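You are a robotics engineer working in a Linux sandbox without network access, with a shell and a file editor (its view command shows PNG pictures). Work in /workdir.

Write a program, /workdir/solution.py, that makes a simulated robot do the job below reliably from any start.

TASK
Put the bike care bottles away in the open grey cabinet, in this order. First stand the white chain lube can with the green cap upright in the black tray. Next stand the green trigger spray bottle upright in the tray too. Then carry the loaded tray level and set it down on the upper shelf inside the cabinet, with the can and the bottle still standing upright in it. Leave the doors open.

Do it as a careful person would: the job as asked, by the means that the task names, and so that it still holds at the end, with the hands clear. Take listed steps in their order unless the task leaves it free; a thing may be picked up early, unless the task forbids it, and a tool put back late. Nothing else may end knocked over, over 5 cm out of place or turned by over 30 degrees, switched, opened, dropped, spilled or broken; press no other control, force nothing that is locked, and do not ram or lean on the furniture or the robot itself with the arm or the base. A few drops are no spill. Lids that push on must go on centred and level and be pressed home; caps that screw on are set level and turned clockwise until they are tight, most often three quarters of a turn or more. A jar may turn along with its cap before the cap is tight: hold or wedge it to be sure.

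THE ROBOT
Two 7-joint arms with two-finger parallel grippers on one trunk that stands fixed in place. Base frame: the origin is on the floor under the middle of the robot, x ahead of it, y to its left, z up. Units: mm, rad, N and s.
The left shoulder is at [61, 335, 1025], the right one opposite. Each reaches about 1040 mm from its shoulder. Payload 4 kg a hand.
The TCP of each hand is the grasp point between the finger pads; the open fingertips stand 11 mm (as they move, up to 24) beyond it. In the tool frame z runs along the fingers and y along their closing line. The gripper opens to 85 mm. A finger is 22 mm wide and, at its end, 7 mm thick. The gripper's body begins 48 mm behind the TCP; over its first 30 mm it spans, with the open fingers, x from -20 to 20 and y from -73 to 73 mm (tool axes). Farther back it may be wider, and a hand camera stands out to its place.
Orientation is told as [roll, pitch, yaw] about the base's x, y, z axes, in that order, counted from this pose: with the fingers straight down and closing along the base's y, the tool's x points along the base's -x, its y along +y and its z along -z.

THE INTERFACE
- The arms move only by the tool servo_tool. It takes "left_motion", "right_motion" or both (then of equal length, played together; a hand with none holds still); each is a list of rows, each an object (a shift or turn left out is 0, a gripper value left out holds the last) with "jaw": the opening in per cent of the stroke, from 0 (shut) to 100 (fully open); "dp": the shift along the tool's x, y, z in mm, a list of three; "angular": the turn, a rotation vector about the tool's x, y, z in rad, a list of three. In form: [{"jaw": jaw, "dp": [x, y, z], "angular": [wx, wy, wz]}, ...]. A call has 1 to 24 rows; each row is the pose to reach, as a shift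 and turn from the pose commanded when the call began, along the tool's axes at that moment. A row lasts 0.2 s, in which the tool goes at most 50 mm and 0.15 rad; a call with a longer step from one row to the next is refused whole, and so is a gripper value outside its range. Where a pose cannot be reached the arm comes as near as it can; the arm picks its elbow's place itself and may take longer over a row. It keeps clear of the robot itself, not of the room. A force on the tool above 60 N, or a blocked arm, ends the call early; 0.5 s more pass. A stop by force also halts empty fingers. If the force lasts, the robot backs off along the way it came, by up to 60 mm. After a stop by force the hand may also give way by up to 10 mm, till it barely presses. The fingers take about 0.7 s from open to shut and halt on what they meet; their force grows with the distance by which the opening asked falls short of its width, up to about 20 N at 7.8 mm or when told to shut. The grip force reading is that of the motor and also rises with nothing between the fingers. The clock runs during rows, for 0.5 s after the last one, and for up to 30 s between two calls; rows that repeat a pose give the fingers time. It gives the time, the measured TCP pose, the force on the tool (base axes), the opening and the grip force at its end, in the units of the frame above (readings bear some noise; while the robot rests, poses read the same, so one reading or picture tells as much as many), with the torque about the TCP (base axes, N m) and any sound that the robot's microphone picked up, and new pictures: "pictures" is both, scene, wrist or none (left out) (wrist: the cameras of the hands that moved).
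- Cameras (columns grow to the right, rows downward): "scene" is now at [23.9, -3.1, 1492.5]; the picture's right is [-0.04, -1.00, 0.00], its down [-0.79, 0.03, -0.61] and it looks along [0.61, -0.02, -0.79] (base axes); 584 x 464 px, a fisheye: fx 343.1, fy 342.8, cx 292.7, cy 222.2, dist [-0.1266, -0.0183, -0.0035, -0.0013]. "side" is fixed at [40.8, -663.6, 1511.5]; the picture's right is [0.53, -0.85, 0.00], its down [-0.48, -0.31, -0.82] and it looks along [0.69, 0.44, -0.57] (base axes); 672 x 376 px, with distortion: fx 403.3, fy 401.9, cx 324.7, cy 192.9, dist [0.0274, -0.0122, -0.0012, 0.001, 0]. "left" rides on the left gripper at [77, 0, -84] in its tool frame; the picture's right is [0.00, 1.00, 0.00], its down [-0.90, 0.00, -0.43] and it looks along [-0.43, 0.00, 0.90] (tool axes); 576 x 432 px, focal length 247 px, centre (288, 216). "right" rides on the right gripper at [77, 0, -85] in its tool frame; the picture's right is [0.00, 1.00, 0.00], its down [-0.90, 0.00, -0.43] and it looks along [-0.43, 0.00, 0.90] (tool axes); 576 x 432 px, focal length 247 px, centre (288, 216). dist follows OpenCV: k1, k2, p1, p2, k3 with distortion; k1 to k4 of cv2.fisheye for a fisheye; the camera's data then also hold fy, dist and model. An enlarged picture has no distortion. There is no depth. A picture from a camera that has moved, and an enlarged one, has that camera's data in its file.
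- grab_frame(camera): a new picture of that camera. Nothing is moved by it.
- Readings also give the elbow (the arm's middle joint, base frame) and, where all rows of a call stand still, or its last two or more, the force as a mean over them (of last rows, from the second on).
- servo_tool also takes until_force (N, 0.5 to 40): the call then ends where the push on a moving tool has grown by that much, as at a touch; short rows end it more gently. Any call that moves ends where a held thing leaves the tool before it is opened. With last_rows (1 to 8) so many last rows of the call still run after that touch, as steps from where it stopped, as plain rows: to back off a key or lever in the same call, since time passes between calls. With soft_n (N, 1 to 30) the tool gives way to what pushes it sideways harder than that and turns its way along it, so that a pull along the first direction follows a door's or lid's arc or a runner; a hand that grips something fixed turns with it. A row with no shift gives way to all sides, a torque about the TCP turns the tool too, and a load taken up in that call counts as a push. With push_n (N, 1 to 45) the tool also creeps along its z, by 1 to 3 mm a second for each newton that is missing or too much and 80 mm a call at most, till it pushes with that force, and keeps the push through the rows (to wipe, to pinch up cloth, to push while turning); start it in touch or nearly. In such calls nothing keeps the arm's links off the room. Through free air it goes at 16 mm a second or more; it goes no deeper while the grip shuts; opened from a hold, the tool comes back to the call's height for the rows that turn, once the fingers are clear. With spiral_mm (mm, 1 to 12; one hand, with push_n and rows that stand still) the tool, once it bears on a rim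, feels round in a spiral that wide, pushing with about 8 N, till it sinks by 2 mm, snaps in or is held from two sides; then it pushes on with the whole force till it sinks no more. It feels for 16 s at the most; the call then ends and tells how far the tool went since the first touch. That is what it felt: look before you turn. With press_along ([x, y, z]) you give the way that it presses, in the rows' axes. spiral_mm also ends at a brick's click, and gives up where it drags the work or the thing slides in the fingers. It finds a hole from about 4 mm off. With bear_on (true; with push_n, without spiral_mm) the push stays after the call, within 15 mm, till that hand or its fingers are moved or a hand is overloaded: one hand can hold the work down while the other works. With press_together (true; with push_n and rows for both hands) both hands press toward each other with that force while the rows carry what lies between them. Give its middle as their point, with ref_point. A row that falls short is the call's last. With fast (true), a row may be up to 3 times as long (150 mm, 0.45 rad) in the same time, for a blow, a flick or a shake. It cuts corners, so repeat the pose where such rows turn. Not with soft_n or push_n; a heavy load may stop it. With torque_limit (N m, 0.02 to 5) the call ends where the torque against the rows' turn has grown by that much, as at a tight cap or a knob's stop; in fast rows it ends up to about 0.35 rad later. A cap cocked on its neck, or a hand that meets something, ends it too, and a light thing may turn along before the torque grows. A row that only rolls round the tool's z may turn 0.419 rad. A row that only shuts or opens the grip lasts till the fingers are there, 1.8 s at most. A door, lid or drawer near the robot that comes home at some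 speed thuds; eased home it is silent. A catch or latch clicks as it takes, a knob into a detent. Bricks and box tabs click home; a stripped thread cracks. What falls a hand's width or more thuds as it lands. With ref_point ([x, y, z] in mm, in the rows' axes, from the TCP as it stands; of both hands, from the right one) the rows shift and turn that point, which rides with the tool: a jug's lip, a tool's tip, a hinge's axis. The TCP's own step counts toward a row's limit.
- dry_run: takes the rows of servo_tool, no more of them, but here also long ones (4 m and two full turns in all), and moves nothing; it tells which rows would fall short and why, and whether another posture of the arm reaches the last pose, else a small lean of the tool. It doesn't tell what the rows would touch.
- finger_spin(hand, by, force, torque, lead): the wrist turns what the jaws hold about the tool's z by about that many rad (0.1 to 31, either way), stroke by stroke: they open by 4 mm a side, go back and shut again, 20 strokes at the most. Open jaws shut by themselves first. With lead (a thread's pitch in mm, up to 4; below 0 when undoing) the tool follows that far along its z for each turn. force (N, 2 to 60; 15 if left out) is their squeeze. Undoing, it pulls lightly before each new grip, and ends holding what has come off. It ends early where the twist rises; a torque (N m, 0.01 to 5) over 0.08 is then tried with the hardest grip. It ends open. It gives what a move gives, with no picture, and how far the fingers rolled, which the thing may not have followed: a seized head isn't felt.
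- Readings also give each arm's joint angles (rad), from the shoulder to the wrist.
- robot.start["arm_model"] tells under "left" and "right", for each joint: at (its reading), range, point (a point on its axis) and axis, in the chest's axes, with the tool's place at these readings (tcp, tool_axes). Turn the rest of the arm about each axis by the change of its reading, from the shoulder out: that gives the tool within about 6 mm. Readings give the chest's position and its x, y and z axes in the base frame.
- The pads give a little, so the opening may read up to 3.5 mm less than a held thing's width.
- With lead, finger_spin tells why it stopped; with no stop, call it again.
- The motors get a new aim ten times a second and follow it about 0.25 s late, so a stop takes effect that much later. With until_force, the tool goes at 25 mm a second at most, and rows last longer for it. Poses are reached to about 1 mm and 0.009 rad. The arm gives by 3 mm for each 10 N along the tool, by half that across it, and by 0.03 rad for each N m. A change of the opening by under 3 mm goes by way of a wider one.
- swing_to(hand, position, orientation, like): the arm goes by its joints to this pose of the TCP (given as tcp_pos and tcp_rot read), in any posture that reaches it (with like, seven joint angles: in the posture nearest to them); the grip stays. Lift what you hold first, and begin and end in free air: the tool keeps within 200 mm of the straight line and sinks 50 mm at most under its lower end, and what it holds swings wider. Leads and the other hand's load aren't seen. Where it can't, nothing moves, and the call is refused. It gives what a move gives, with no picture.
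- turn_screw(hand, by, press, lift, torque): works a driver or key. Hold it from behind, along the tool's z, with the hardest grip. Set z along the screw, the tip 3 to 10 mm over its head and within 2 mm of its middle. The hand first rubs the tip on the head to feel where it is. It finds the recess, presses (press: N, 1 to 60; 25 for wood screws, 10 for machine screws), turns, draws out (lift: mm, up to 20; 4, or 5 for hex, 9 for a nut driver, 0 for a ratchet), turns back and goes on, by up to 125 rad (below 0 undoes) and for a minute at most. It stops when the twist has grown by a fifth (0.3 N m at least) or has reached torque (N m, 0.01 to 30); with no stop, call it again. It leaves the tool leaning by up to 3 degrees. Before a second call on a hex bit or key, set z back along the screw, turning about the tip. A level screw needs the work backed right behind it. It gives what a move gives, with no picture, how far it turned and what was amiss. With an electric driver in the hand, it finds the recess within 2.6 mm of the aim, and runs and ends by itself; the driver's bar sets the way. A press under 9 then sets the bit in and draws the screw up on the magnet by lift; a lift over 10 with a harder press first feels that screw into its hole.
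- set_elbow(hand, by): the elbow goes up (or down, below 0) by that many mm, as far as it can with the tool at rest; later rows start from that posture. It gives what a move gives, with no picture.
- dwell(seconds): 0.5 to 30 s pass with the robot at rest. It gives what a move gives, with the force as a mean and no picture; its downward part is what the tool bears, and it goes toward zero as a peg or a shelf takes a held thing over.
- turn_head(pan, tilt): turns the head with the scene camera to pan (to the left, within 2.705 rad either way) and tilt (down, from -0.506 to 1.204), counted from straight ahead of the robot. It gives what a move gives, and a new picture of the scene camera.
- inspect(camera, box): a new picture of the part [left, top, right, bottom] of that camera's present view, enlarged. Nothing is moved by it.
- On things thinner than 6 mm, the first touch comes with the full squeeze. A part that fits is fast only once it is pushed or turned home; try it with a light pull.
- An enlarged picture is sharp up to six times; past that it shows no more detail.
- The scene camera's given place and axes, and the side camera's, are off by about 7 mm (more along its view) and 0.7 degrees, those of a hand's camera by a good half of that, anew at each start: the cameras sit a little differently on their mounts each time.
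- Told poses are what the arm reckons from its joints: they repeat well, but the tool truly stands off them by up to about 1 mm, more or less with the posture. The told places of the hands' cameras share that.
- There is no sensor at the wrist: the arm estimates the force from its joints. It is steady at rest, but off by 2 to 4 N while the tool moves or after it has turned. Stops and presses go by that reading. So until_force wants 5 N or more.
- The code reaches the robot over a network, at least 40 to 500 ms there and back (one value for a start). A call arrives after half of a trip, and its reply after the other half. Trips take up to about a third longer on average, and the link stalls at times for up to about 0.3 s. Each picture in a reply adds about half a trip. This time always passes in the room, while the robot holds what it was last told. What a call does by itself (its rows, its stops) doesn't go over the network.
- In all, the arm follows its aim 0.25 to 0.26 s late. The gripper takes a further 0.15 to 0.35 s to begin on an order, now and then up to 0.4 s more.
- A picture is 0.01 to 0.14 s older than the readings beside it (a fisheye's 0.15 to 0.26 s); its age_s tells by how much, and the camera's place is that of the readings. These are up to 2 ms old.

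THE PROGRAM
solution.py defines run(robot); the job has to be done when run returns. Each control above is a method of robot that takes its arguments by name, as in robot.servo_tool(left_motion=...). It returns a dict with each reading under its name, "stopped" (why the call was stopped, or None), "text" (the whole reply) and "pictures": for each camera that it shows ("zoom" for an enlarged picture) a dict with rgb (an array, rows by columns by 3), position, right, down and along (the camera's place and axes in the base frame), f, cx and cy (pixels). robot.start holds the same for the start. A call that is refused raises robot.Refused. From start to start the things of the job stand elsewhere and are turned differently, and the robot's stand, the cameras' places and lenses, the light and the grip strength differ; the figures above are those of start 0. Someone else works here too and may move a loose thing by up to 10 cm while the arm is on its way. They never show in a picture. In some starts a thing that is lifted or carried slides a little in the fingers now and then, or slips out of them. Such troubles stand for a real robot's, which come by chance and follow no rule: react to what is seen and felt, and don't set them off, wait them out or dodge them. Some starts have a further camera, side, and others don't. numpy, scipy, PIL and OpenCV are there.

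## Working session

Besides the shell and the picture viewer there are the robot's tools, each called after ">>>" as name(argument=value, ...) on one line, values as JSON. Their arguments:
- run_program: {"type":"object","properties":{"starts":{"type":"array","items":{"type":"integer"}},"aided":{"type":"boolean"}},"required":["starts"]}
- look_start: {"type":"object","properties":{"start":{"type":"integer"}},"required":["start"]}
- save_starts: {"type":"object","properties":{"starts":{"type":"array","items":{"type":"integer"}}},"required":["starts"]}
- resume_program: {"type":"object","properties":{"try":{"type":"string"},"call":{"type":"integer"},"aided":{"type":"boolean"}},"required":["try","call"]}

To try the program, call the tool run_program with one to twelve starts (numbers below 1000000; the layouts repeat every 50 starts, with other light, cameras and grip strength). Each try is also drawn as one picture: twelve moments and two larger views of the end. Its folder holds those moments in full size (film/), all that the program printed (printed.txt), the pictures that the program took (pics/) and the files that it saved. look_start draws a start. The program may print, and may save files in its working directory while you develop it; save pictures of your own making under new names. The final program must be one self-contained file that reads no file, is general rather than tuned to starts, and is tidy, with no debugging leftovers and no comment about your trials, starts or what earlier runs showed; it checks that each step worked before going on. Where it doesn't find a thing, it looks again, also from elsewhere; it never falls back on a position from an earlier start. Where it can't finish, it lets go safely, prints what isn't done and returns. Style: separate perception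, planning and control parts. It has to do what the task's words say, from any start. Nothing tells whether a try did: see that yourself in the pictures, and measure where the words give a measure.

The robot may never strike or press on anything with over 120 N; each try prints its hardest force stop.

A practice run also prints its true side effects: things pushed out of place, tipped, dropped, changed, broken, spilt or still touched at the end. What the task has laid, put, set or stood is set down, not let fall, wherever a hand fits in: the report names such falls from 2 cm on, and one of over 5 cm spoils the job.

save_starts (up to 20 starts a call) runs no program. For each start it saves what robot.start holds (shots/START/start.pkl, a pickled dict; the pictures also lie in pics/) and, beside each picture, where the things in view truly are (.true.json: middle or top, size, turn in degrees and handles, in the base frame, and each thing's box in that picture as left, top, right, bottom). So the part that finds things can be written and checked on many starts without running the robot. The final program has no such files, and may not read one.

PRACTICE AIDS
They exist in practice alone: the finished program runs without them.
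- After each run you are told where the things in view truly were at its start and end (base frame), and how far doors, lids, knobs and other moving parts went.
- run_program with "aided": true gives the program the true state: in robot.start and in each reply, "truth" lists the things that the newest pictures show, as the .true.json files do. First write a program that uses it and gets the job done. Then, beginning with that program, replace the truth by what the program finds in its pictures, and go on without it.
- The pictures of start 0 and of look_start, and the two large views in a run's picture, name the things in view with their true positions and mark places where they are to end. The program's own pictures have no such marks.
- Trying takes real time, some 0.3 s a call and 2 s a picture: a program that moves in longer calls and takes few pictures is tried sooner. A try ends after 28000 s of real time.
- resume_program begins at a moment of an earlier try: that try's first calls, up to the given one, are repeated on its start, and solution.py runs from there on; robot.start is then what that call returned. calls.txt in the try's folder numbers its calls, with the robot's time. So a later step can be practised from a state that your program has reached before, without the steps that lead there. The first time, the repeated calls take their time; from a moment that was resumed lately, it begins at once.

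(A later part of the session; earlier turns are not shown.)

```bash
cd /workdir && cat src/a_head.py src/d_control.py
```

```text
"""Stand the lube can and the spray bottle in the tray, then carry the tray to the upper shelf.

The empty tray is first set lengthwise near the front of the cabinet's top. The can goes into its
far half and the bottle into its near half, and the hands pinch its long walls for the carry;
where there is no room for both, one hand carries it alone.

Parts: shapes, perception, planning, control, job. Units are mm, rad and N; a pose is a 4 x 4
matrix in the base frame, and most geometry works on whole stacks of poses at once.
"""
import contextlib
import itertools
from collections import namedtuple

import cv2
import numpy as np
from scipy.spatial.transform import Rotation

# ======================================================================================
# Geometry and the shapes of things
# ======================================================================================

SIDES = ("left", "right")
DEG = np.pi / 180
STROKE = 85.0
TOOL_DOWN = np.diag([-1.0, 1.0, -1.0])      # the tool's axes at orientation [0, 0, 0]

# Cabinet frame: on the floor under the middle of the top's front edge, x into the cabinet.
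TOP_Z, TOP_THICK, TOP_DEPTH, TOP_HALF = 900.0, 19.0, 450.0, 375.0
SHELF_Z, SHELF_FRONT, SHELF_HALF = 482.0, 32.0, 345.0
DOOR_HINGE, DOOR_WIDTH, DOOR_SPLAY, DOOR_Z = (-8.0, 345.0), 335.0, 15 * DEG, 878.0

# Frames of the loose things: the middle of the foot, z up. The tray's x runs along its long
# side; the bottle's x points the way of its nozzle.
TRAY_HALF, TRAY_HEIGHT, TRAY_FLOOR = (101.0, 86.0), 34.0, 4.0
TRAY_WALL, WALL_SLOPE = (92.0, 77.0), 7.5 * DEG       # where the walls are pinched, and their lean
CAN_RADIUS, CAN_HEIGHT, CAP_Z = 33.0, 176.0, 130.0
BOTTLE_HEIGHT = 225.0
WEIGHT = {"can": 4.0, "bottle": 5.5, "tray": 2.2}
LOAD = ("can", "bottle")                              # what goes into the tray, in this order
FLOOR_HALF = (88.0, 73.0)                             # of the tray


class Failure(Exception):
    """The job cannot be taken any further."""


class Setback(Exception):
    """A step went wrong; the job goes on from what is seen next."""


class Refusal(Setback):
    """The robot refused a call, and nothing has moved."""


def shift(x=0.0, y=0.0, z=0.0):
    x, y, z = np.broadcast_arrays(x, y, z)
    pose = np.tile(np.eye(4), x.shape + (1, 1))
    pose[..., :3, 3] = np.stack([x, y, z], -1)
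    return pose


def turn(axis, angle):
    """Rotation about the axis 'x', 'y' or 'z'."""
    angle = np.asarray(angle, float)
    i, j = {"x": (1, 2), "y": (2, 0), "z": (0, 1)}[axis]
    pose = np.tile(np.eye(4), angle.shape + (1, 1))
    pose[..., i, i] = pose[..., j, j] = np.cos(angle)
    pose[..., j, i], pose[..., i, j] = np.sin(angle), -np.sin(angle)
    return pose


def placed(x, y, z, yaw=0.0):
    return shift(x, y, z) @ turn("z", yaw)


def from_parts(position, rotation):
    pose = shift(*np.moveaxis(np.asarray(position, float), -1, 0))
    pose[..., :3, :3] = rotation
    return pose


def inverse(pose):
    return np.linalg.inv(pose)


def origin(pose):
    return pose[..., :3, 3]


def yaw_of(pose):
    return np.arctan2(pose[..., 1, 0], pose[..., 0, 0])


def tilt_of(pose):
    return np.arccos(np.clip(pose[..., 2, 2], -1, 1))


def wrapped(angle, period=2 * np.pi):
    return (angle + period / 2) % period - period / 2


def length(vector):
    return np.linalg.norm(vector, axis=-1)


def unit(vector):
    return vector / (length(vector)[..., None] + 1e-12)


def carried(pose, points):
    """Points (P, 3) of the pose's frame, in the outer frame."""
    return np.asarray(points, float) @ np.swapaxes(pose[..., :3, :3], -1, -2) + pose[..., None, :3, 3]


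def rotation_vector(pose):
    rotations = Rotation.from_matrix(pose[..., :3, :3].reshape(-1, 3, 3))
    return rotations.as_rotvec().reshape(pose.shape[:-2] + (3,))


def displacement(move, spin):
    """The pose that is shifted by move and turned by the rotation vector spin."""
    spin = np.asarray(spin, float)
    matrices = Rotation.from_rotvec(spin.reshape(-1, 3)).as_matrix()
    return from_parts(move, matrices.reshape(spin.shape[:-1] + (3, 3)))


def gap(a, b):
    """The distance and the angle between two poses."""
    step = inverse(a) @ b
    return length(origin(step)), length(rotation_vector(step))


def between(a, b, fractions):
    """Poses at these fractions of the straight way from a to b, along a new first axis."""
    step = inverse(a) @ b
    return a @ displacement(np.multiply.outer(fractions, origin(step)),
                            np.multiply.outer(fractions, rotation_vector(step)))


def raised(pose, height):
    return shift(0, 0, height) @ pose


def at_height(pose, height):
    return raised(pose, height - pose[..., 2, 3])


def either_way(pose):
    """A standing thing as it is, and turned end for end."""
    return pose @ turn("z", np.array([0, np.pi]))


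def pointing(azimuth, dip):
    """The tool's fingers toward an azimuth, dip below level, with its camera on top."""
    return turn("z", azimuth) @ turn("y", np.pi / 2 + np.asarray(dip)) @ turn("z", np.pi)


def grid(*axes):
    """Every combination of the values, as one flat array for each axis."""
    return [a.ravel() for a in np.meshgrid(*axes, indexing="ij")]


def best_first(scores, count):
    return np.argsort(-scores, kind="stable")[:count]


def prism(frame, x, y, z, radius=0.0):
    """A box over these ranges of a frame, its upright edges rounded: (pose, half sizes, radius)."""
    ranges = np.array([x, y, z], float)
    return frame @ shift(*ranges.mean(1)), np.abs(ranges[:, 1] - ranges[:, 0]) / 2, radius


def ground_under(pose):
    """The height of the top or of the shelf, whichever a thing is over."""
    return TOP_Z if pose[2, 3] > TOP_Z - 100 else SHELF_Z


def door_frame(sign):
    """A door's hinge in the cabinet frame, x along the door; sign is +1 for the left one."""
    return placed(DOOR_HINGE[0], sign * DOOR_HINGE[1], 0, np.pi - sign * DOOR_SPLAY)


def furniture_prisms(cabinet):
    """The cabinet, the wall behind it and the room that the tool chest beside it takes up."""
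    depth, width = (0, TOP_DEPTH), (-TOP_HALF, TOP_HALF)
    prisms = [prism(cabinet, depth, width, (TOP_Z - TOP_THICK, TOP_Z)),
              prism(cabinet, (SHELF_FRONT, TOP_DEPTH), width, (0, SHELF_Z)),
              prism(cabinet, (TOP_DEPTH + 15, 900), (-2000, 2000), (0, 2500)),
              prism(cabinet, (-50, TOP_DEPTH), (465, 1250), (0, 965)),
              prism(cabinet, (160, 345), (575, 765), (965, 1235))]
    for sign in (1, -1):
        prisms.append(prism(cabinet, depth, (sign * (SHELF_HALF + 5), sign * TOP_HALF), (0, TOP_Z)))
        prisms.append(prism(cabinet @ door_frame(sign), (0, DOOR_WIDTH), (-12, 12), (0, DOOR_Z + 2)))
    return prisms


def thing_prisms(name, pose):
    if name == "tray":
        x, y = TRAY_HALF
        return [prism(pose, (-x, x), (-y, y), (0, TRAY_HEIGHT), 10)]
    if name == "can":
        span = (-CAN_RADIUS, CAN_RADIUS)
        return [prism(pose, span, span, (0, CAN_HEIGHT), CAN_RADIUS)]
    return [prism(pose, (-40, 40), (-26, 26), (0, 105), 24),
            prism(pose, (-29, 29), (-21, 21), (105, 135), 20),
            prism(pose, (-16, 48), (-16, 16), (135, 190), 14),
            prism(pose, (-41, 58), (-12, 12), (181, BOTTLE_HEIGHT))]


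def thing_balls(name):
    """Balls (x, y, z, radius) that fill a thing, in its own frame."""
    if name == "tray":
        x, y = np.array(TRAY_HALF) - 15
        ring = [(u * x, v * y) for u in np.linspace(-1, 1, 7) for v in np.linspace(-1, 1, 6)
                if max(abs(u), abs(v)) == 1]
        return np.array([(u, v, 17, 17) for u, v in ring])
    if name == "can":
        return np.array([(0, 0, z, CAN_RADIUS) for z in (33, 70, 107, 144)])
    return np.array([(x, 0, z, 26) for x in (-14, 14) for z in (26, 55, 82)]
                    + [(0, 0, 120, 23), (0, 0, 160, 17), (41, 0, 170, 12)]
                    + [(x, 0, 208, 17) for x in (-25, 0, 22, 44)], float)


def foot_balls(name):
    balls = thing_balls(name)
    return balls[balls[:, 2] < 40]


def fingertip_reach(opening):
    """How far the fingertips stand beyond the TCP at an opening."""
    return 24 - 57 * (1 - np.sqrt(1 - ((opening / 2 - 5) / 57) ** 2))


def hand_balls(opening):
    """Balls (x, y, z, radius) that fill the gripper and its cameras, in the tool frame."""
    tip, half = fingertip_reach(opening), opening / 2
    knee = np.array([half + 19, tip - 48, 16])
    knuckle = np.array([53 + opening / 12, -68 - opening / 3, 15])
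    finger = [(half + 6, tip - 11, 12), (half + 8, tip - 30, 14), knee, (knee + knuckle) / 2, knuckle]
    balls = [(0, sign * y, z, r) for y, z, r in finger for sign in (1, -1)]
    balls += [(0, 0, -70, 22), (0, 24, -86, 24), (0, -24, -86, 24), (0, 0, -122, 39),
              (84, 0, -103, 20), (55, 0, -115, 12), (-43, 0, -97, 17), (-43, 0, -116, 17)]
    balls += [(60, y, -159, 23) for y in (-28, 0, 28)]
    return np.array(balls, float)


class Arm:
    """Kinematics of one arm. Joint angles come in stacks (..., 7)."""

    def __init__(self, start, side):
        model = start["arm_model"][side]
        chest = from_parts(start["chest position"], np.array(start["chest axes"]).T)
        self.reading = np.array(model["at"])
        self.low, self.high = np.array(model["range"]).T
        self.points = carried(chest, model["point"])
        self.axes = unit(np.array(model["axis"]) @ chest[:3, :3].T)
        tool_axes = Rotation.from_matrix(np.array(model["tool_axes"]).T).as_matrix()
        self.tool = chest @ from_parts(model["tcp"], tool_axes)
        self.twists = np.zeros((7, 4, 4))
        self.twists[:, :3, :3] = np.cross(np.eye(3), self.axes[:, None])
        self.twists[:, :3, 3] = np.cross(self.points, self.axes)
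        self.upright, points, axes = self.forward(np.zeros(7))
        self.roll_signs = np.sign(axes[::2, 2])
        self.shoulder = np.append(points[0, :2], points[1, 2])
        self.upper, self.fore, self.hand = np.diff(np.append(points[1::2, 2], self.upright[2, 3]))

    def forward(self, joints):
        """The tool's pose, and a point on each joint's axis with its direction."""
        change = (np.asarray(joints) - self.reading)[..., None, None]
        frames = np.eye(4) + np.sin(change) * self.twists + (1 - np.cos(change)) * (self.twists @ self.twists)
        for i in range(1, 7):
            frames[..., i, :, :] = frames[..., i - 1, :, :] @ frames[..., i, :, :]
        turns = frames[..., :3, :3]
        points = (turns @ self.points[..., None])[..., 0] + origin(frames)
        return frames[..., 6, :, :] @ self.tool, points, (turns @ self.axes[..., None])[..., 0]

    def track(self, joints, target, rounds):
        """The least change of the joints that meets the target, and whether it does."""
        for remaining in range(rounds, -1, -1):
            tool, points, axes = self.forward(joints)
            spin = np.cross(tool[..., :3, :3], target[..., :3, :3], axis=-2).sum(-1) / 2
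            error = np.concatenate([(origin(target) - origin(tool)) / 300, spin], -1)
            if not remaining:
                return joints, length(error) < 0.005
            columns = np.concatenate([np.cross(axes, origin(tool)[..., None, :] - points) / 300, axes], -1)
            gram = np.swapaxes(columns, -1, -2) @ columns + 1e-3 * np.eye(6)
            step = (columns @ np.linalg.solve(gram, error[..., None]))[..., 0]
            joints = np.clip(joints + np.clip(step, -0.4, 0.4), self.low, self.high)

    def wrist_reach(self, tool):
        """The vector from the shoulder to the wrist."""
        return origin(tool) - self.hand * tool[..., :3, 2] - self.shoulder

    def postures(self, targets, swivels=np.arange(-100, 101, 20) * DEG):
        """Postures for a stack of targets: the index of each one's target, and its joints."""
        reach = length(self.wrist_reach(targets))
        within = np.flatnonzero((reach > 200) & (reach < self.upper + self.fore - 3))
        index, swivel, flip = grid(within, swivels, [1, -1])
        wrist, reach = self.wrist_reach(targets)[index], reach[index, None]
        line = wrist / reach
        across = unit(np.cross(line, [0, 0, 1]))
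        out = np.cos(swivel)[:, None] * np.cross(across, line) + np.sin(swivel)[:, None] * across
        along = (self.upper ** 2 - self.fore ** 2 + reach ** 2) / (2 * reach)
        elbow = along * line + np.sqrt(self.upper ** 2 - along ** 2) * out
        upper, fore = unit(elbow), unit(wrist - elbow)
        bend_axis = unit(np.cross(upper, fore))
        shoulder_turn = np.stack([np.cross(bend_axis, upper), bend_axis, upper], -1)
        fore_turn = np.stack([np.cross(bend_axis, fore), bend_axis, fore], -1)
        wrist_turn = np.swapaxes(fore_turn, 1, 2) @ targets[index, :3, :3] @ self.upright[:3, :3].T
        joints = np.column_stack([*self.roll_pitch_roll(shoulder_turn, 1), np.arccos((upper * fore).sum(1)),
                                  *self.roll_pitch_roll(wrist_turn, flip)])
        joints[:, ::2] *= self.roll_signs
        keep = self.slack(joints) > 0
        joints, met = self.track(joints[keep], targets[index[keep]], 4)
        return index[keep][met], joints[met]

    @staticmethod
    def roll_pitch_roll(matrix, sign):
        """Angles about z, y and z that make up the rotation, the middle one with this sign."""
        return (np.arctan2(sign * matrix[:, 1, 2], sign * matrix[:, 0, 2]),
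                sign * np.arccos(np.clip(matrix[:, 2, 2], -1, 1)),
                np.arctan2(sign * matrix[:, 2, 1], -sign * matrix[:, 2, 0]))

    def slack(self, joints):
        """How far the posture is from the nearest joint limit, or from a stretched elbow."""
        room = np.minimum(joints - self.low, self.high - joints).min(-1)
        return np.minimum(room, joints[..., 3] - 0.22)

    def shoulder_torque(self, joints, load):
        """The torque (N m) with which the shoulder holds up the arm and a load in the hand."""
        tool, points, axes = self.forward(joints)
        weights = ((19.4, points[..., 3, :]), (19.9, points[..., 5, :]), (10.4 + load, origin(tool)))
        moment = sum(weight * (place - self.shoulder) for weight, place in weights)
        return np.abs(np.cross(moment, axes[..., 1, :])[..., 2]) / 1000

    def balls(self, joints, opening):
        """Centres and radii of balls that fill the arm, from the upper arm out to the hand."""
        tool, points, _ = self.forward(joints)
        weights = np.zeros((len(LINK_BALLS), 7))
        for row, (joint, fraction, _) in zip(weights, LINK_BALLS):
            row[joint], row[min(joint + 2, 6)] = 1 - fraction, fraction
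        hand = hand_balls(opening)
        return (np.concatenate([weights @ points, carried(tool, hand[:, :3])], -2),
                np.concatenate([[radius for _, _, radius in LINK_BALLS], hand[:, 3]]))


def sureness(joints):
    """How surely a swing ends in a posture: 1 at best, 0 where two axes line up or the upper arm leans far back."""
    shoulder, wrist = joints[..., 1], joints[..., 5]
    return np.minimum(np.min([np.abs(shoulder) / 0.2, np.abs(wrist) / 0.42, (shoulder + 0.62) / 0.15], 0), 1.0)


# Balls along the links: the joint that a link starts at, the fraction of its length, the radius.
LINK_BALLS = ([(1, f, 50) for f in (0.2, 0.35, 0.5, 0.65, 0.8)] + [(1, 0.92, 58), (3, 0.0, 60)]
              + [(3, f, r) for f, r in ((0.17, 54), (0.34, 46), (0.5, 42), (0.66, 42), (0.83, 48))]
              + [(5, f, r) for f, r in ((0.0, 52), (0.22, 46), (0.45, 41), (0.68, 40), (0.9, 40))])
UPPER_ARM_BALLS, FINGER_BALLS = 7, 10

# ======================================================================================
# Control
# ======================================================================================

STEADY, GENTLE, CREEP = 24.0, 12.0, 2.5     # mm in one row of the servo
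TURN_PER_MM, MAX_ROWS = 0.0035, 24


def eased(count):
    """Fractions of a move for this many rows, which begin and end slowly."""
    row = np.arange(count)
    speed = np.minimum(np.minimum(row + 1, count - row) / 3, 1)
    return np.cumsum(speed) / speed.sum()


class Driver:
    """Moves the robot and keeps its latest readings."""

    def __init__(self, robot):
        self.robot = robot
        self.readings = dict(robot.start)
        self.arms = {side: Arm(robot.start, side) for side in SIDES}
        self.aims = {side: self.pose(side) for side in SIDES}       # the commanded poses, from which rows count

    def call(self, control, **arguments):
        try:
            reply = getattr(self.robot, control)(**arguments)
        except self.robot.Refused as reason:
            raise Refusal(f"{control} was refused ({reason})") from reason
        self.readings.update(reply)
        return reply

    def pose(self, side):
        rotation = Rotation.from_euler("xyz", self.readings[f"{side}_tcp_rot"]).as_matrix()
        return from_parts(self.readings[f"{side}_tcp_pos"], rotation @ TOOL_DOWN)

    def joints(self, side):
        return np.array(self.readings[f"{side}_joint angles"])

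    def opening(self, side):
        return float(np.clip(self.readings[f"{side}_grip_width"], 0, STROKE))

    def set_jaws(self, openings):
        """Open or shut the hands; an opening of 0 grips with the full force."""
        self.call("servo_tool", **{f"{side}_motion": [{"jaw": min(100 * opening / STROKE, 100.0)}]
                                   for side, opening in openings.items()})
        for side, opening in openings.items():
            if opening:                                     # a free hand stands where it is commanded to
                self.aims[side] = self.pose(side)

    def servo(self, aims, until_force):
        """Play rows that command these poses. Returns why they were stopped, if they were."""
        arguments = {"until_force": until_force} if until_force else {}
        for side, poses in aims.items():
            steps = inverse(self.aims[side]) @ poses
            arguments[f"{side}_motion"] = [{"dp": move.tolist(), "angular": spin.tolist()}
                                           for move, spin in zip(origin(steps), rotation_vector(steps))]
        stopped = self.call("servo_tool", **arguments)["stopped"]
        missed = max(gap(self.pose(side), poses[-1])[0] for side, poses in aims.items())
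        if missed > 18 and not stopped:
            stopped = f"it fell {missed:.0f} mm short"
        for side, poses in aims.items():
            self.aims[side] = self.pose(side) if stopped else poses[-1]
        return stopped

    def glide(self, paths, pace, until_force=None):
        """Servo the hands together through their tool poses. Tells whether a touch stopped them."""
        gives = {side: inverse(self.pose(side)) @ self.aims[side] for side in paths}
        poses = np.stack([np.array([self.pose(side), *path]) @ gives[side] for side, path in paths.items()], 1)
        distance, spin = gap(poses[:-1], poses[1:])
        marks = np.append(0, np.cumsum(np.maximum(distance, spin / TURN_PER_MM).max(1) / pace + 1e-6))
        calls = int(np.ceil(marks[-1] / (MAX_ROWS - 2)))
        share = marks[-1] / calls
        for done in range(calls):
            places = np.interp((done + eased(int(np.ceil(share)) + 2)) * share, marks, np.arange(len(marks)))
            pieces = np.minimum(places.astype(int), len(marks) - 2)
            stops = np.stack([between(poses[i], poses[i + 1], place - i) for i, place in zip(pieces, places)], 1)
            stopped = self.servo(dict(zip(paths, stops)), until_force)
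            if stopped and until_force:
                return True
            if stopped:
                raise Setback(f"a move ended early ({stopped})")
        return False

    def swing(self, side, postures):
        """Go by the joints through these postures, in pieces along which the tool stays near a line."""
        arm = self.arms[side]
        pending = list(postures)
        while pending:
            start, goal = self.joints(side), pending[0]
            tools = arm.forward(np.linspace(start, goal, 12))[0]
            bow = origin(tools) - np.linspace(origin(tools[0]), origin(tools[-1]), 12)
            if length(bow).max() < 70 and bow[:, 2].min() > -20 and self.swing_once(side, tools[-1], goal):
                pending.pop(0)
            elif length(goal - start) > 0.3 and len(pending) < 12:
                halts = start + np.array([0.5, 0.4, 0.6, 0.3, 0.7])[:, None] * (goal - start)
                pending.insert(0, halts[sureness(halts).argmax()])
            else:
                raise Setback("the arm finds no way to swing")

    def swing_once(self, side, tool, joints):
        orientation = Rotation.from_matrix(tool[:3, :3] @ TOOL_DOWN).as_euler("xyz")
        try:
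            reply = self.call("swing_to", hand=side, position=origin(tool).tolist(),
                              orientation=orientation.tolist(), like=joints.tolist())
        except Refusal:
            return False
        self.aims[side] = self.pose(side) if reply["stopped"] else tool
        if reply["stopped"] or length(self.joints(side) - joints) > 0.5:
            raise Setback(f"a swing went astray ({reply['stopped']})")
        return True
```

```bash
cd /workdir && cat src/e_job.py
```

```text
# ======================================================================================
# The job
# ======================================================================================

MAX_STEPS, MAX_TRIES = 24, 6
TOUCH_FORCE, LOADED_TOUCH_FORCE = 6.0, 12.0
SNAG_FORCE = 7.0                # ends a move in which the held thing slides down onto the top, before it is dragged
EMPTY_WIDTH = 1.2
HELD_WIDTH = {"can": (58, 71), "bottle": (42, 76), "tray": (EMPTY_WIDTH, 15)}
HIGHEST_HOLD = {"can": 112.0, "bottle": 91.0, "tray": 43.0}     # the TCP's height on a thing that has slid


def shifted(before, after):
    distance, spin = gap(before, after)
    return distance > 14 or spin > 12 * DEG


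class Job:
    """Looks, takes the next step that is due, and looks again, until all is done."""

    def __init__(self, robot):
        self.driver = Driver(robot)
        self.sight = Sight(self.driver)
        self.things = self.sight.things
        self.place, self.carriers = None, None  # where the tray is to be loaded, and the hands that then carry it
        self.parked = set()
        self.held, self.holds = None, {}        # the thing in hand, and each holding tool's pose in its frame
        self.riders = []                # what stands on it
        self.ajar = {}                  # the openings that the hands had before they gripped it
        self.picks, self.failed = [], []

    def planner(self):
        return Planner(self.driver.arms, {side: self.driver.joints(side) for side in SIDES},
                       {side: self.driver.opening(side) for side in SIDES},
                       dict(self.things), self.sight.clutter, self.failed)

    # ---- how things stand

    def there(self, *names):
        return all(name in self.things and not self.sight.misses(name) for name in names)

    def over_tray(self, name):
        local = inverse(self.things["tray"]) @ self.things[name]
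        return tilt_of(local) < 9 * DEG and (np.abs(origin(local) - [0, 0, TRAY_FLOOR]) < [66, 54, 12]).all()

    def in_tray(self, name):
        """Whether a thing is seen to stand upright on the tray's floor."""
        return self.there(name, "tray") and self.over_tray(name)

    def seated(self, name):
        """Whether it also leaves room there for the other thing and for the hands."""
        local = inverse(self.things["tray"]) @ self.things[name]
        x, y, _ = origin(local)
        if name == "can":
            return self.in_tray(name) and (np.abs(can_seat(self.carriers) - [x, y]) < [9, 12]).all()
        return self.in_tray(name) and x < -20 and abs(y) < 7.5 and abs(wrapped(yaw_of(local), np.pi)) < 20 * DEG

    def tray_in_place(self):
        if self.place is None:
            return False
        step = inverse(self.place) @ self.things["tray"]
        return length(origin(step)) < 14 and abs(wrapped(yaw_of(step), np.pi)) < 6 * DEG

    def shelved(self):
        if "tray" not in self.things:
            return False
        local = inverse(self.things["cabinet"]) @ self.things["tray"]
        x, y, z = origin(local)
        return x - tray_extent(yaw_of(local)) > SHELF_FRONT - 16 and abs(y) < SHELF_HALF and abs(z - SHELF_Z) < 15

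    def undone(self):
        steps = [(self.in_tray("can"), "the can is not seen standing in the tray"),
                 (self.in_tray("bottle"), "the bottle is not seen standing in the tray"),
                 (self.shelved() and self.there("tray"), "the tray is not seen on the shelf")]
        return [words for done, words in steps if not done]

    # ---- the steps

    def do(self):
        self.sight.find_cabinet()
        self.sight.look()
        for _ in range(MAX_STEPS):
            self.picks = []
            try:
                self.survey()
                self.next_step()
            except Setback as setback:
                print(f"Setback: {setback}.")
                self.failed.append(self.picks)
                if self.held:
                    self.let_go()
                self.sight.look()
            if "tray" in self.things and ground_under(self.things["tray"]) == SHELF_Z:
                return self.withdraw()
        raise Failure("too many steps went wrong")

    def next_step(self):
        loaded = [name for name in LOAD if self.in_tray(name)]
        if loaded and self.place is None:
            return self.set_aside(loaded[-1])
        if not loaded and not self.tray_in_place():
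            self.place, self.carriers = self.planner().loading_place()
            if not self.tray_in_place():
                return self.move("tray", lambda: either_way(self.place))
        for name in LOAD:
            if not self.seated(name):
                return self.move(name, lambda: self.planner().seats(name, self.carriers))
        self.carry_tray()

    def give_up_place(self, reason):
        """Have the tray emptied and loaded somewhere else."""
        self.place = None
        raise Setback(reason)

    def survey(self):
        """Take the hands out of the way and find every thing, from other places if need be."""
        for attempt in range(3):
            for side in SIDES:
                self.park(side, elsewhere=attempt > 0)
            self.sight.look()
            unseen = [name for name in WEIGHT if not self.sight.sees(name)]
            if not unseen:
                if abs(yaw_of(inverse(self.things["cabinet"]) @ self.things["tray"])) > np.pi / 2:
                    self.things["tray"] = self.things["tray"] @ turn("z", np.pi)
                return self.sight.find_clutter()
            self.parked.clear()
        raise Failure(f"the {' and the '.join(unseen)} cannot be found standing on the cabinet")

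    def park(self, side, elsewhere):
        if side in self.parked:
            return
        self.step_back(side)
        self.set_opening(side, STROKE)
        way = self.planner().way_to_lookout(side, elsewhere)
        if way is None:
            raise Setback(f"the {side} hand has no clear way back")
        self.driver.swing(side, way)
        self.parked.add(side)

    def step_back(self, side):
        """Take a hand away from what is near it; if the arm meets something on the way, it returns."""
        here, clear = self.driver.pose(side), self.planner().retreat(side)
        if clear is not None and gap(here, clear)[0] > 10:
            try:
                self.driver.glide({side: [clear]}, STEADY)
            except Setback:
                self.driver.glide({side: [here]}, GENTLE)

    def set_opening(self, side, opening):
        if abs(self.driver.opening(side) - opening) > 1.5:
            self.driver.set_jaws({side: opening})

    def travel(self, pick, opening):
        """Swing a hand to its pick's standoff, watching the things on the way."""
        side, before = pick.side, {name: self.things[name] for name in WEIGHT}
        self.picks.append(pick)
        self.parked.discard(side)
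        self.set_opening(side, opening)
        way = self.planner().transit(side, pick.joints)
        if way is None:
            raise Setback(f"the {side} hand has no clear way there")
        for leg in self.planner().legs(side, way):
            self.driver.swing(side, leg)
            self.watch(before)

    def watch(self, before):
        """Look again, and break off if one of these things has left the pose that it had."""
        self.sight.look()
        for name in self.moved(before):
            raise Setback(f"the {name} is no longer where it was")

    def moved(self, before):
        return [name for name, pose in before.items() if shifted(pose, self.things[name]) or not self.there(name)]

    # ---- holding things

    def grip(self, name, sides):
        self.ajar = {side: self.driver.opening(side) for side in sides}
        self.driver.set_jaws(dict.fromkeys(sides, 0.0))
        if not self.gripping(name, sides):
            self.open_hands()
            raise Setback(f"the fingers missed the {name}")
        self.held = name
        self.riders = [other for other in LOAD if name == "tray" and self.over_tray(other)]
        self.holds = {side: inverse(self.things[name]) @ self.driver.pose(side) for side in sides}

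    def open_hands(self):
        self.driver.set_jaws(self.ajar)
        self.held, self.holds = None, {}

    def gripping(self, name, sides):
        """Whether the fingers are as far apart as in a good grip."""
        narrowest, widest = HELD_WIDTH[name]
        return all(narrowest < self.driver.opening(side) < widest for side in sides)

    def laden(self):
        """The holding hands that still have something between their fingers."""
        return [side for side in self.holds if self.driver.opening(side) > EMPTY_WIDTH]

    def aloft(self):
        """The things that move with the hands."""
        return [self.held, *self.riders]

    def stands(self):
        """Whether the held thing is upright on the top, on the shelf or on the tray's floor."""
        pose = self.things[self.held]
        height = pose[2, 3] - self.sight.resting(self.held, pose)[2, 3]
        return height < 7 and tilt_of(pose) < 8 * DEG and self.planner().firm_under(self.held, pose)

    def convey(self, poses, pace, until_force=None, sides=None):
        """Take the held thing through these poses. Tells whether a touch stopped it."""
        holds = {side: self.holds[side] for side in sides or self.holds}
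        try:
            return self.driver.glide({side: poses @ hold for side, hold in holds.items()}, pace, until_force)
        finally:
            seeming = [self.driver.pose(side) @ inverse(hold) for side, hold in holds.items()]
            step = between(seeming[0], seeming[-1], 0.5) @ inverse(self.things[self.held])
            self.things.update({name: step @ self.things[name] for name in self.aloft()})

    def check_hold(self):
        """See how the held thing sits in the fingers now. Returns how far it has slid down since the last check."""
        expected = {name: self.things[name] for name in self.aloft()}
        self.sight.look(self.aloft())
        if not any(map(self.there, self.aloft())):
            self.things.update(expected)
            raise Setback(f"the {self.held} is not seen in the hand")
        self.holds = {side: inverse(self.things[self.held]) @ self.driver.pose(side) for side in self.holds}
        return expected[self.held][2, 3] - self.things[self.held][2, 3]

    def touch_down(self):
        """Lower the hands that still hold the thing till it bears. Tells whether they may be opened."""
        pose, sides = self.things[self.held], self.laden()
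        lowest = at_height(pose, min(pose[2, 3], ground_under(pose)) - 14)
        force = LOADED_TOUCH_FORCE if self.riders else TOUCH_FORCE
        return not sides or self.convey(lowest[None], CREEP, force, sides)

    def take(self, name, picks, standoff, lift):
        """Close in on a thing, grip it and lift it a little, once more if it slides in the fingers."""
        sides, tools = [pick.side for pick in picks], {pick.side: self.things[name] @ pick.grip for pick in picks}
        self.driver.glide({side: backed(tool, standoff * np.array([1, 0.5])) for side, tool in tools.items()}, GENTLE)
        self.watch({name: self.things[name]})
        for _ in range(MAX_TRIES):
            self.driver.glide({pick.side: [from_parts(origin(self.things[name] @ pick.grip), tools[pick.side][:3, :3])]
                               for pick in picks}, GENTLE)
            self.watch({name: self.things[name]})
            self.grip(name, sides)
            self.convey(raised(self.things[name], lift)[None], GENTLE)
            if self.check_hold() < (5 if name == "tray" else 9) and self.gripping(name, sides):
                return
            print(f"The {name} slid in the fingers; gripping it again.")
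            self.let_go()
            self.sight.look()
        raise Setback(f"the {name} keeps sliding in the fingers")

    def release(self, standoff):
        sides = list(self.holds)
        self.open_hands()
        self.driver.glide({side: [backed(self.driver.pose(side), standoff)] for side in sides}, GENTLE)

    def let_go(self):
        """Stand whatever is still in the fingers on the nearest free spot, and open the hands."""
        for _ in range(MAX_TRIES):
            with contextlib.suppress(Setback):
                self.check_hold()
            if self.stands() or not self.laden():
                return self.open_hands()
            with contextlib.suppress(Setback):
                if not self.riders:
                    self.convey(self.planner().spot_nearby(self.held)[None], GENTLE)
                if self.planner().firm_under(self.held, self.things[self.held]):
                    self.touch_down()
        raise Failure(f"the {self.held} cannot be set down")

    # ---- one thing in one hand

    def move(self, name, goals):
        """Stand a thing at one of the poses that goals() gives, or else on a spot from which that can be done."""
        plan = self.planner().transfer(name, goals())
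        if plan:
            self.pick_and_place(name, plan[0], goals)
        else:
            self.set_aside(name, goals())

    def set_aside(self, name, goals=None):
        plan = self.planner().stopover(name, goals)
        if not plan:
            self.give_up_place(f"no grip is found by which to move the {name}")
        self.pick_and_place(name, plan[0], lambda: plan[1].poses[-1:])

    def pick_and_place(self, name, pick, goals):
        grips = GRIPS[name]
        self.travel(pick, grips.opening)
        self.take(name, [pick], grips.standoff, LIFT[name])
        for _ in range(MAX_TRIES):
            if self.bring(name, pick.side, goals()):
                self.touch_down()
                self.check_hold()
                if self.stands():
                    return self.release(grips.standoff)
        raise Setback(f"the {name} does not come to stand")

    def bring(self, name, side, goals):
        """Take the held thing toward a goal, checking the hold on the way. Tells whether it is above one."""
        route = self.planner().onward(side, name, self.holds[side], goals)
        if not route:
            raise Setback(f"there is no way on with the {name}")
        distance, spin = gap(self.things[name], route.poses[-2])
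        if distance < 2.5 and spin < 2.5 * DEG:
            return True
        before = {other: self.things[other] for other in WEIGHT if other != name}
        for stretch in self.planner().stretches(name, route.poses[1:-1]):
            snagged = self.convey(stretch, GENTLE, SNAG_FORCE)
            self.check_hold()
            if origin(self.holds[side])[2] > HIGHEST_HOLD[name] or not self.gripping(name, [side]):
                if length((origin(self.things[name]) - origin(route.poses[-1]))[:2]) < 8:
                    return True
                raise Setback(f"the {name} is slipping out of the fingers")
            if snagged or self.moved(before):
                break
        return False

    # ---- the loaded tray

    def carry_tray(self):
        carry = self.planner().carry(self.carriers)
        if not carry:
            self.give_up_place("no way is found for the tray")
        for pick in carry.picks:
            self.travel(pick, TRAY_OPENING)
        way = sampled(carry.route.poses[1:-1], 15.0)
        for _ in range(MAX_TRIES):
            self.take("tray", carry.picks, CARRY_STANDOFF, CARRY_LIFT)
            self.bear(way)
            if not self.touch_down():
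                raise Setback("the tray does not come to bear")
            self.release(CARRY_STANDOFF)
            self.sight.look()
            if self.shelved():
                return
            if ground_under(self.things["tray"]) == TOP_Z or not all(map(self.in_tray, LOAD)):
                break
        raise Setback("the tray had to be set down on the way")

    def bear(self, way):
        """Take the tray along the rest of its way, levelling it anew after each stretch.

        If that goes wrong, it is brought to where there is firm ground under it.
        """
        def reached():
            return gap(self.things["tray"], way)[0].argmin()

        try:
            rest = way[min(reached() + 2, len(way) - 1):]
            *stretches, last = np.array_split(rest, len(rest) // 22 + 1)
            for stretch in stretches:
                self.convey(stretch, STEADY)
                self.check_hold()
            self.convey(last, STEADY)
        except Setback as setback:
            print(f"The carry is broken off: {setback}.")
            firm, here = np.flatnonzero(self.planner().firm_under("tray", way)), reached()
            if here not in firm:
                ahead = not self.gripping("tray", self.holds) and firm[np.abs(firm - here).argmin()] > here
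                self.convey(way[here:] if ahead else way[here::-1], STEADY)

    def withdraw(self):
        """Take both hands away from the tray, and see that all stands as it should."""
        for side in SIDES:
            self.step_back(side)
        self.sight.look()


def run(robot):
    job = Job(robot)
    try:
        job.do()
    except (Failure, Setback) as reason:
        print(f"Stopping: {reason}.")
    undone = job.undone()
    print(f"Not done: {'; '.join(undone)}." if undone else "The loaded tray stands on the upper shelf.")
```

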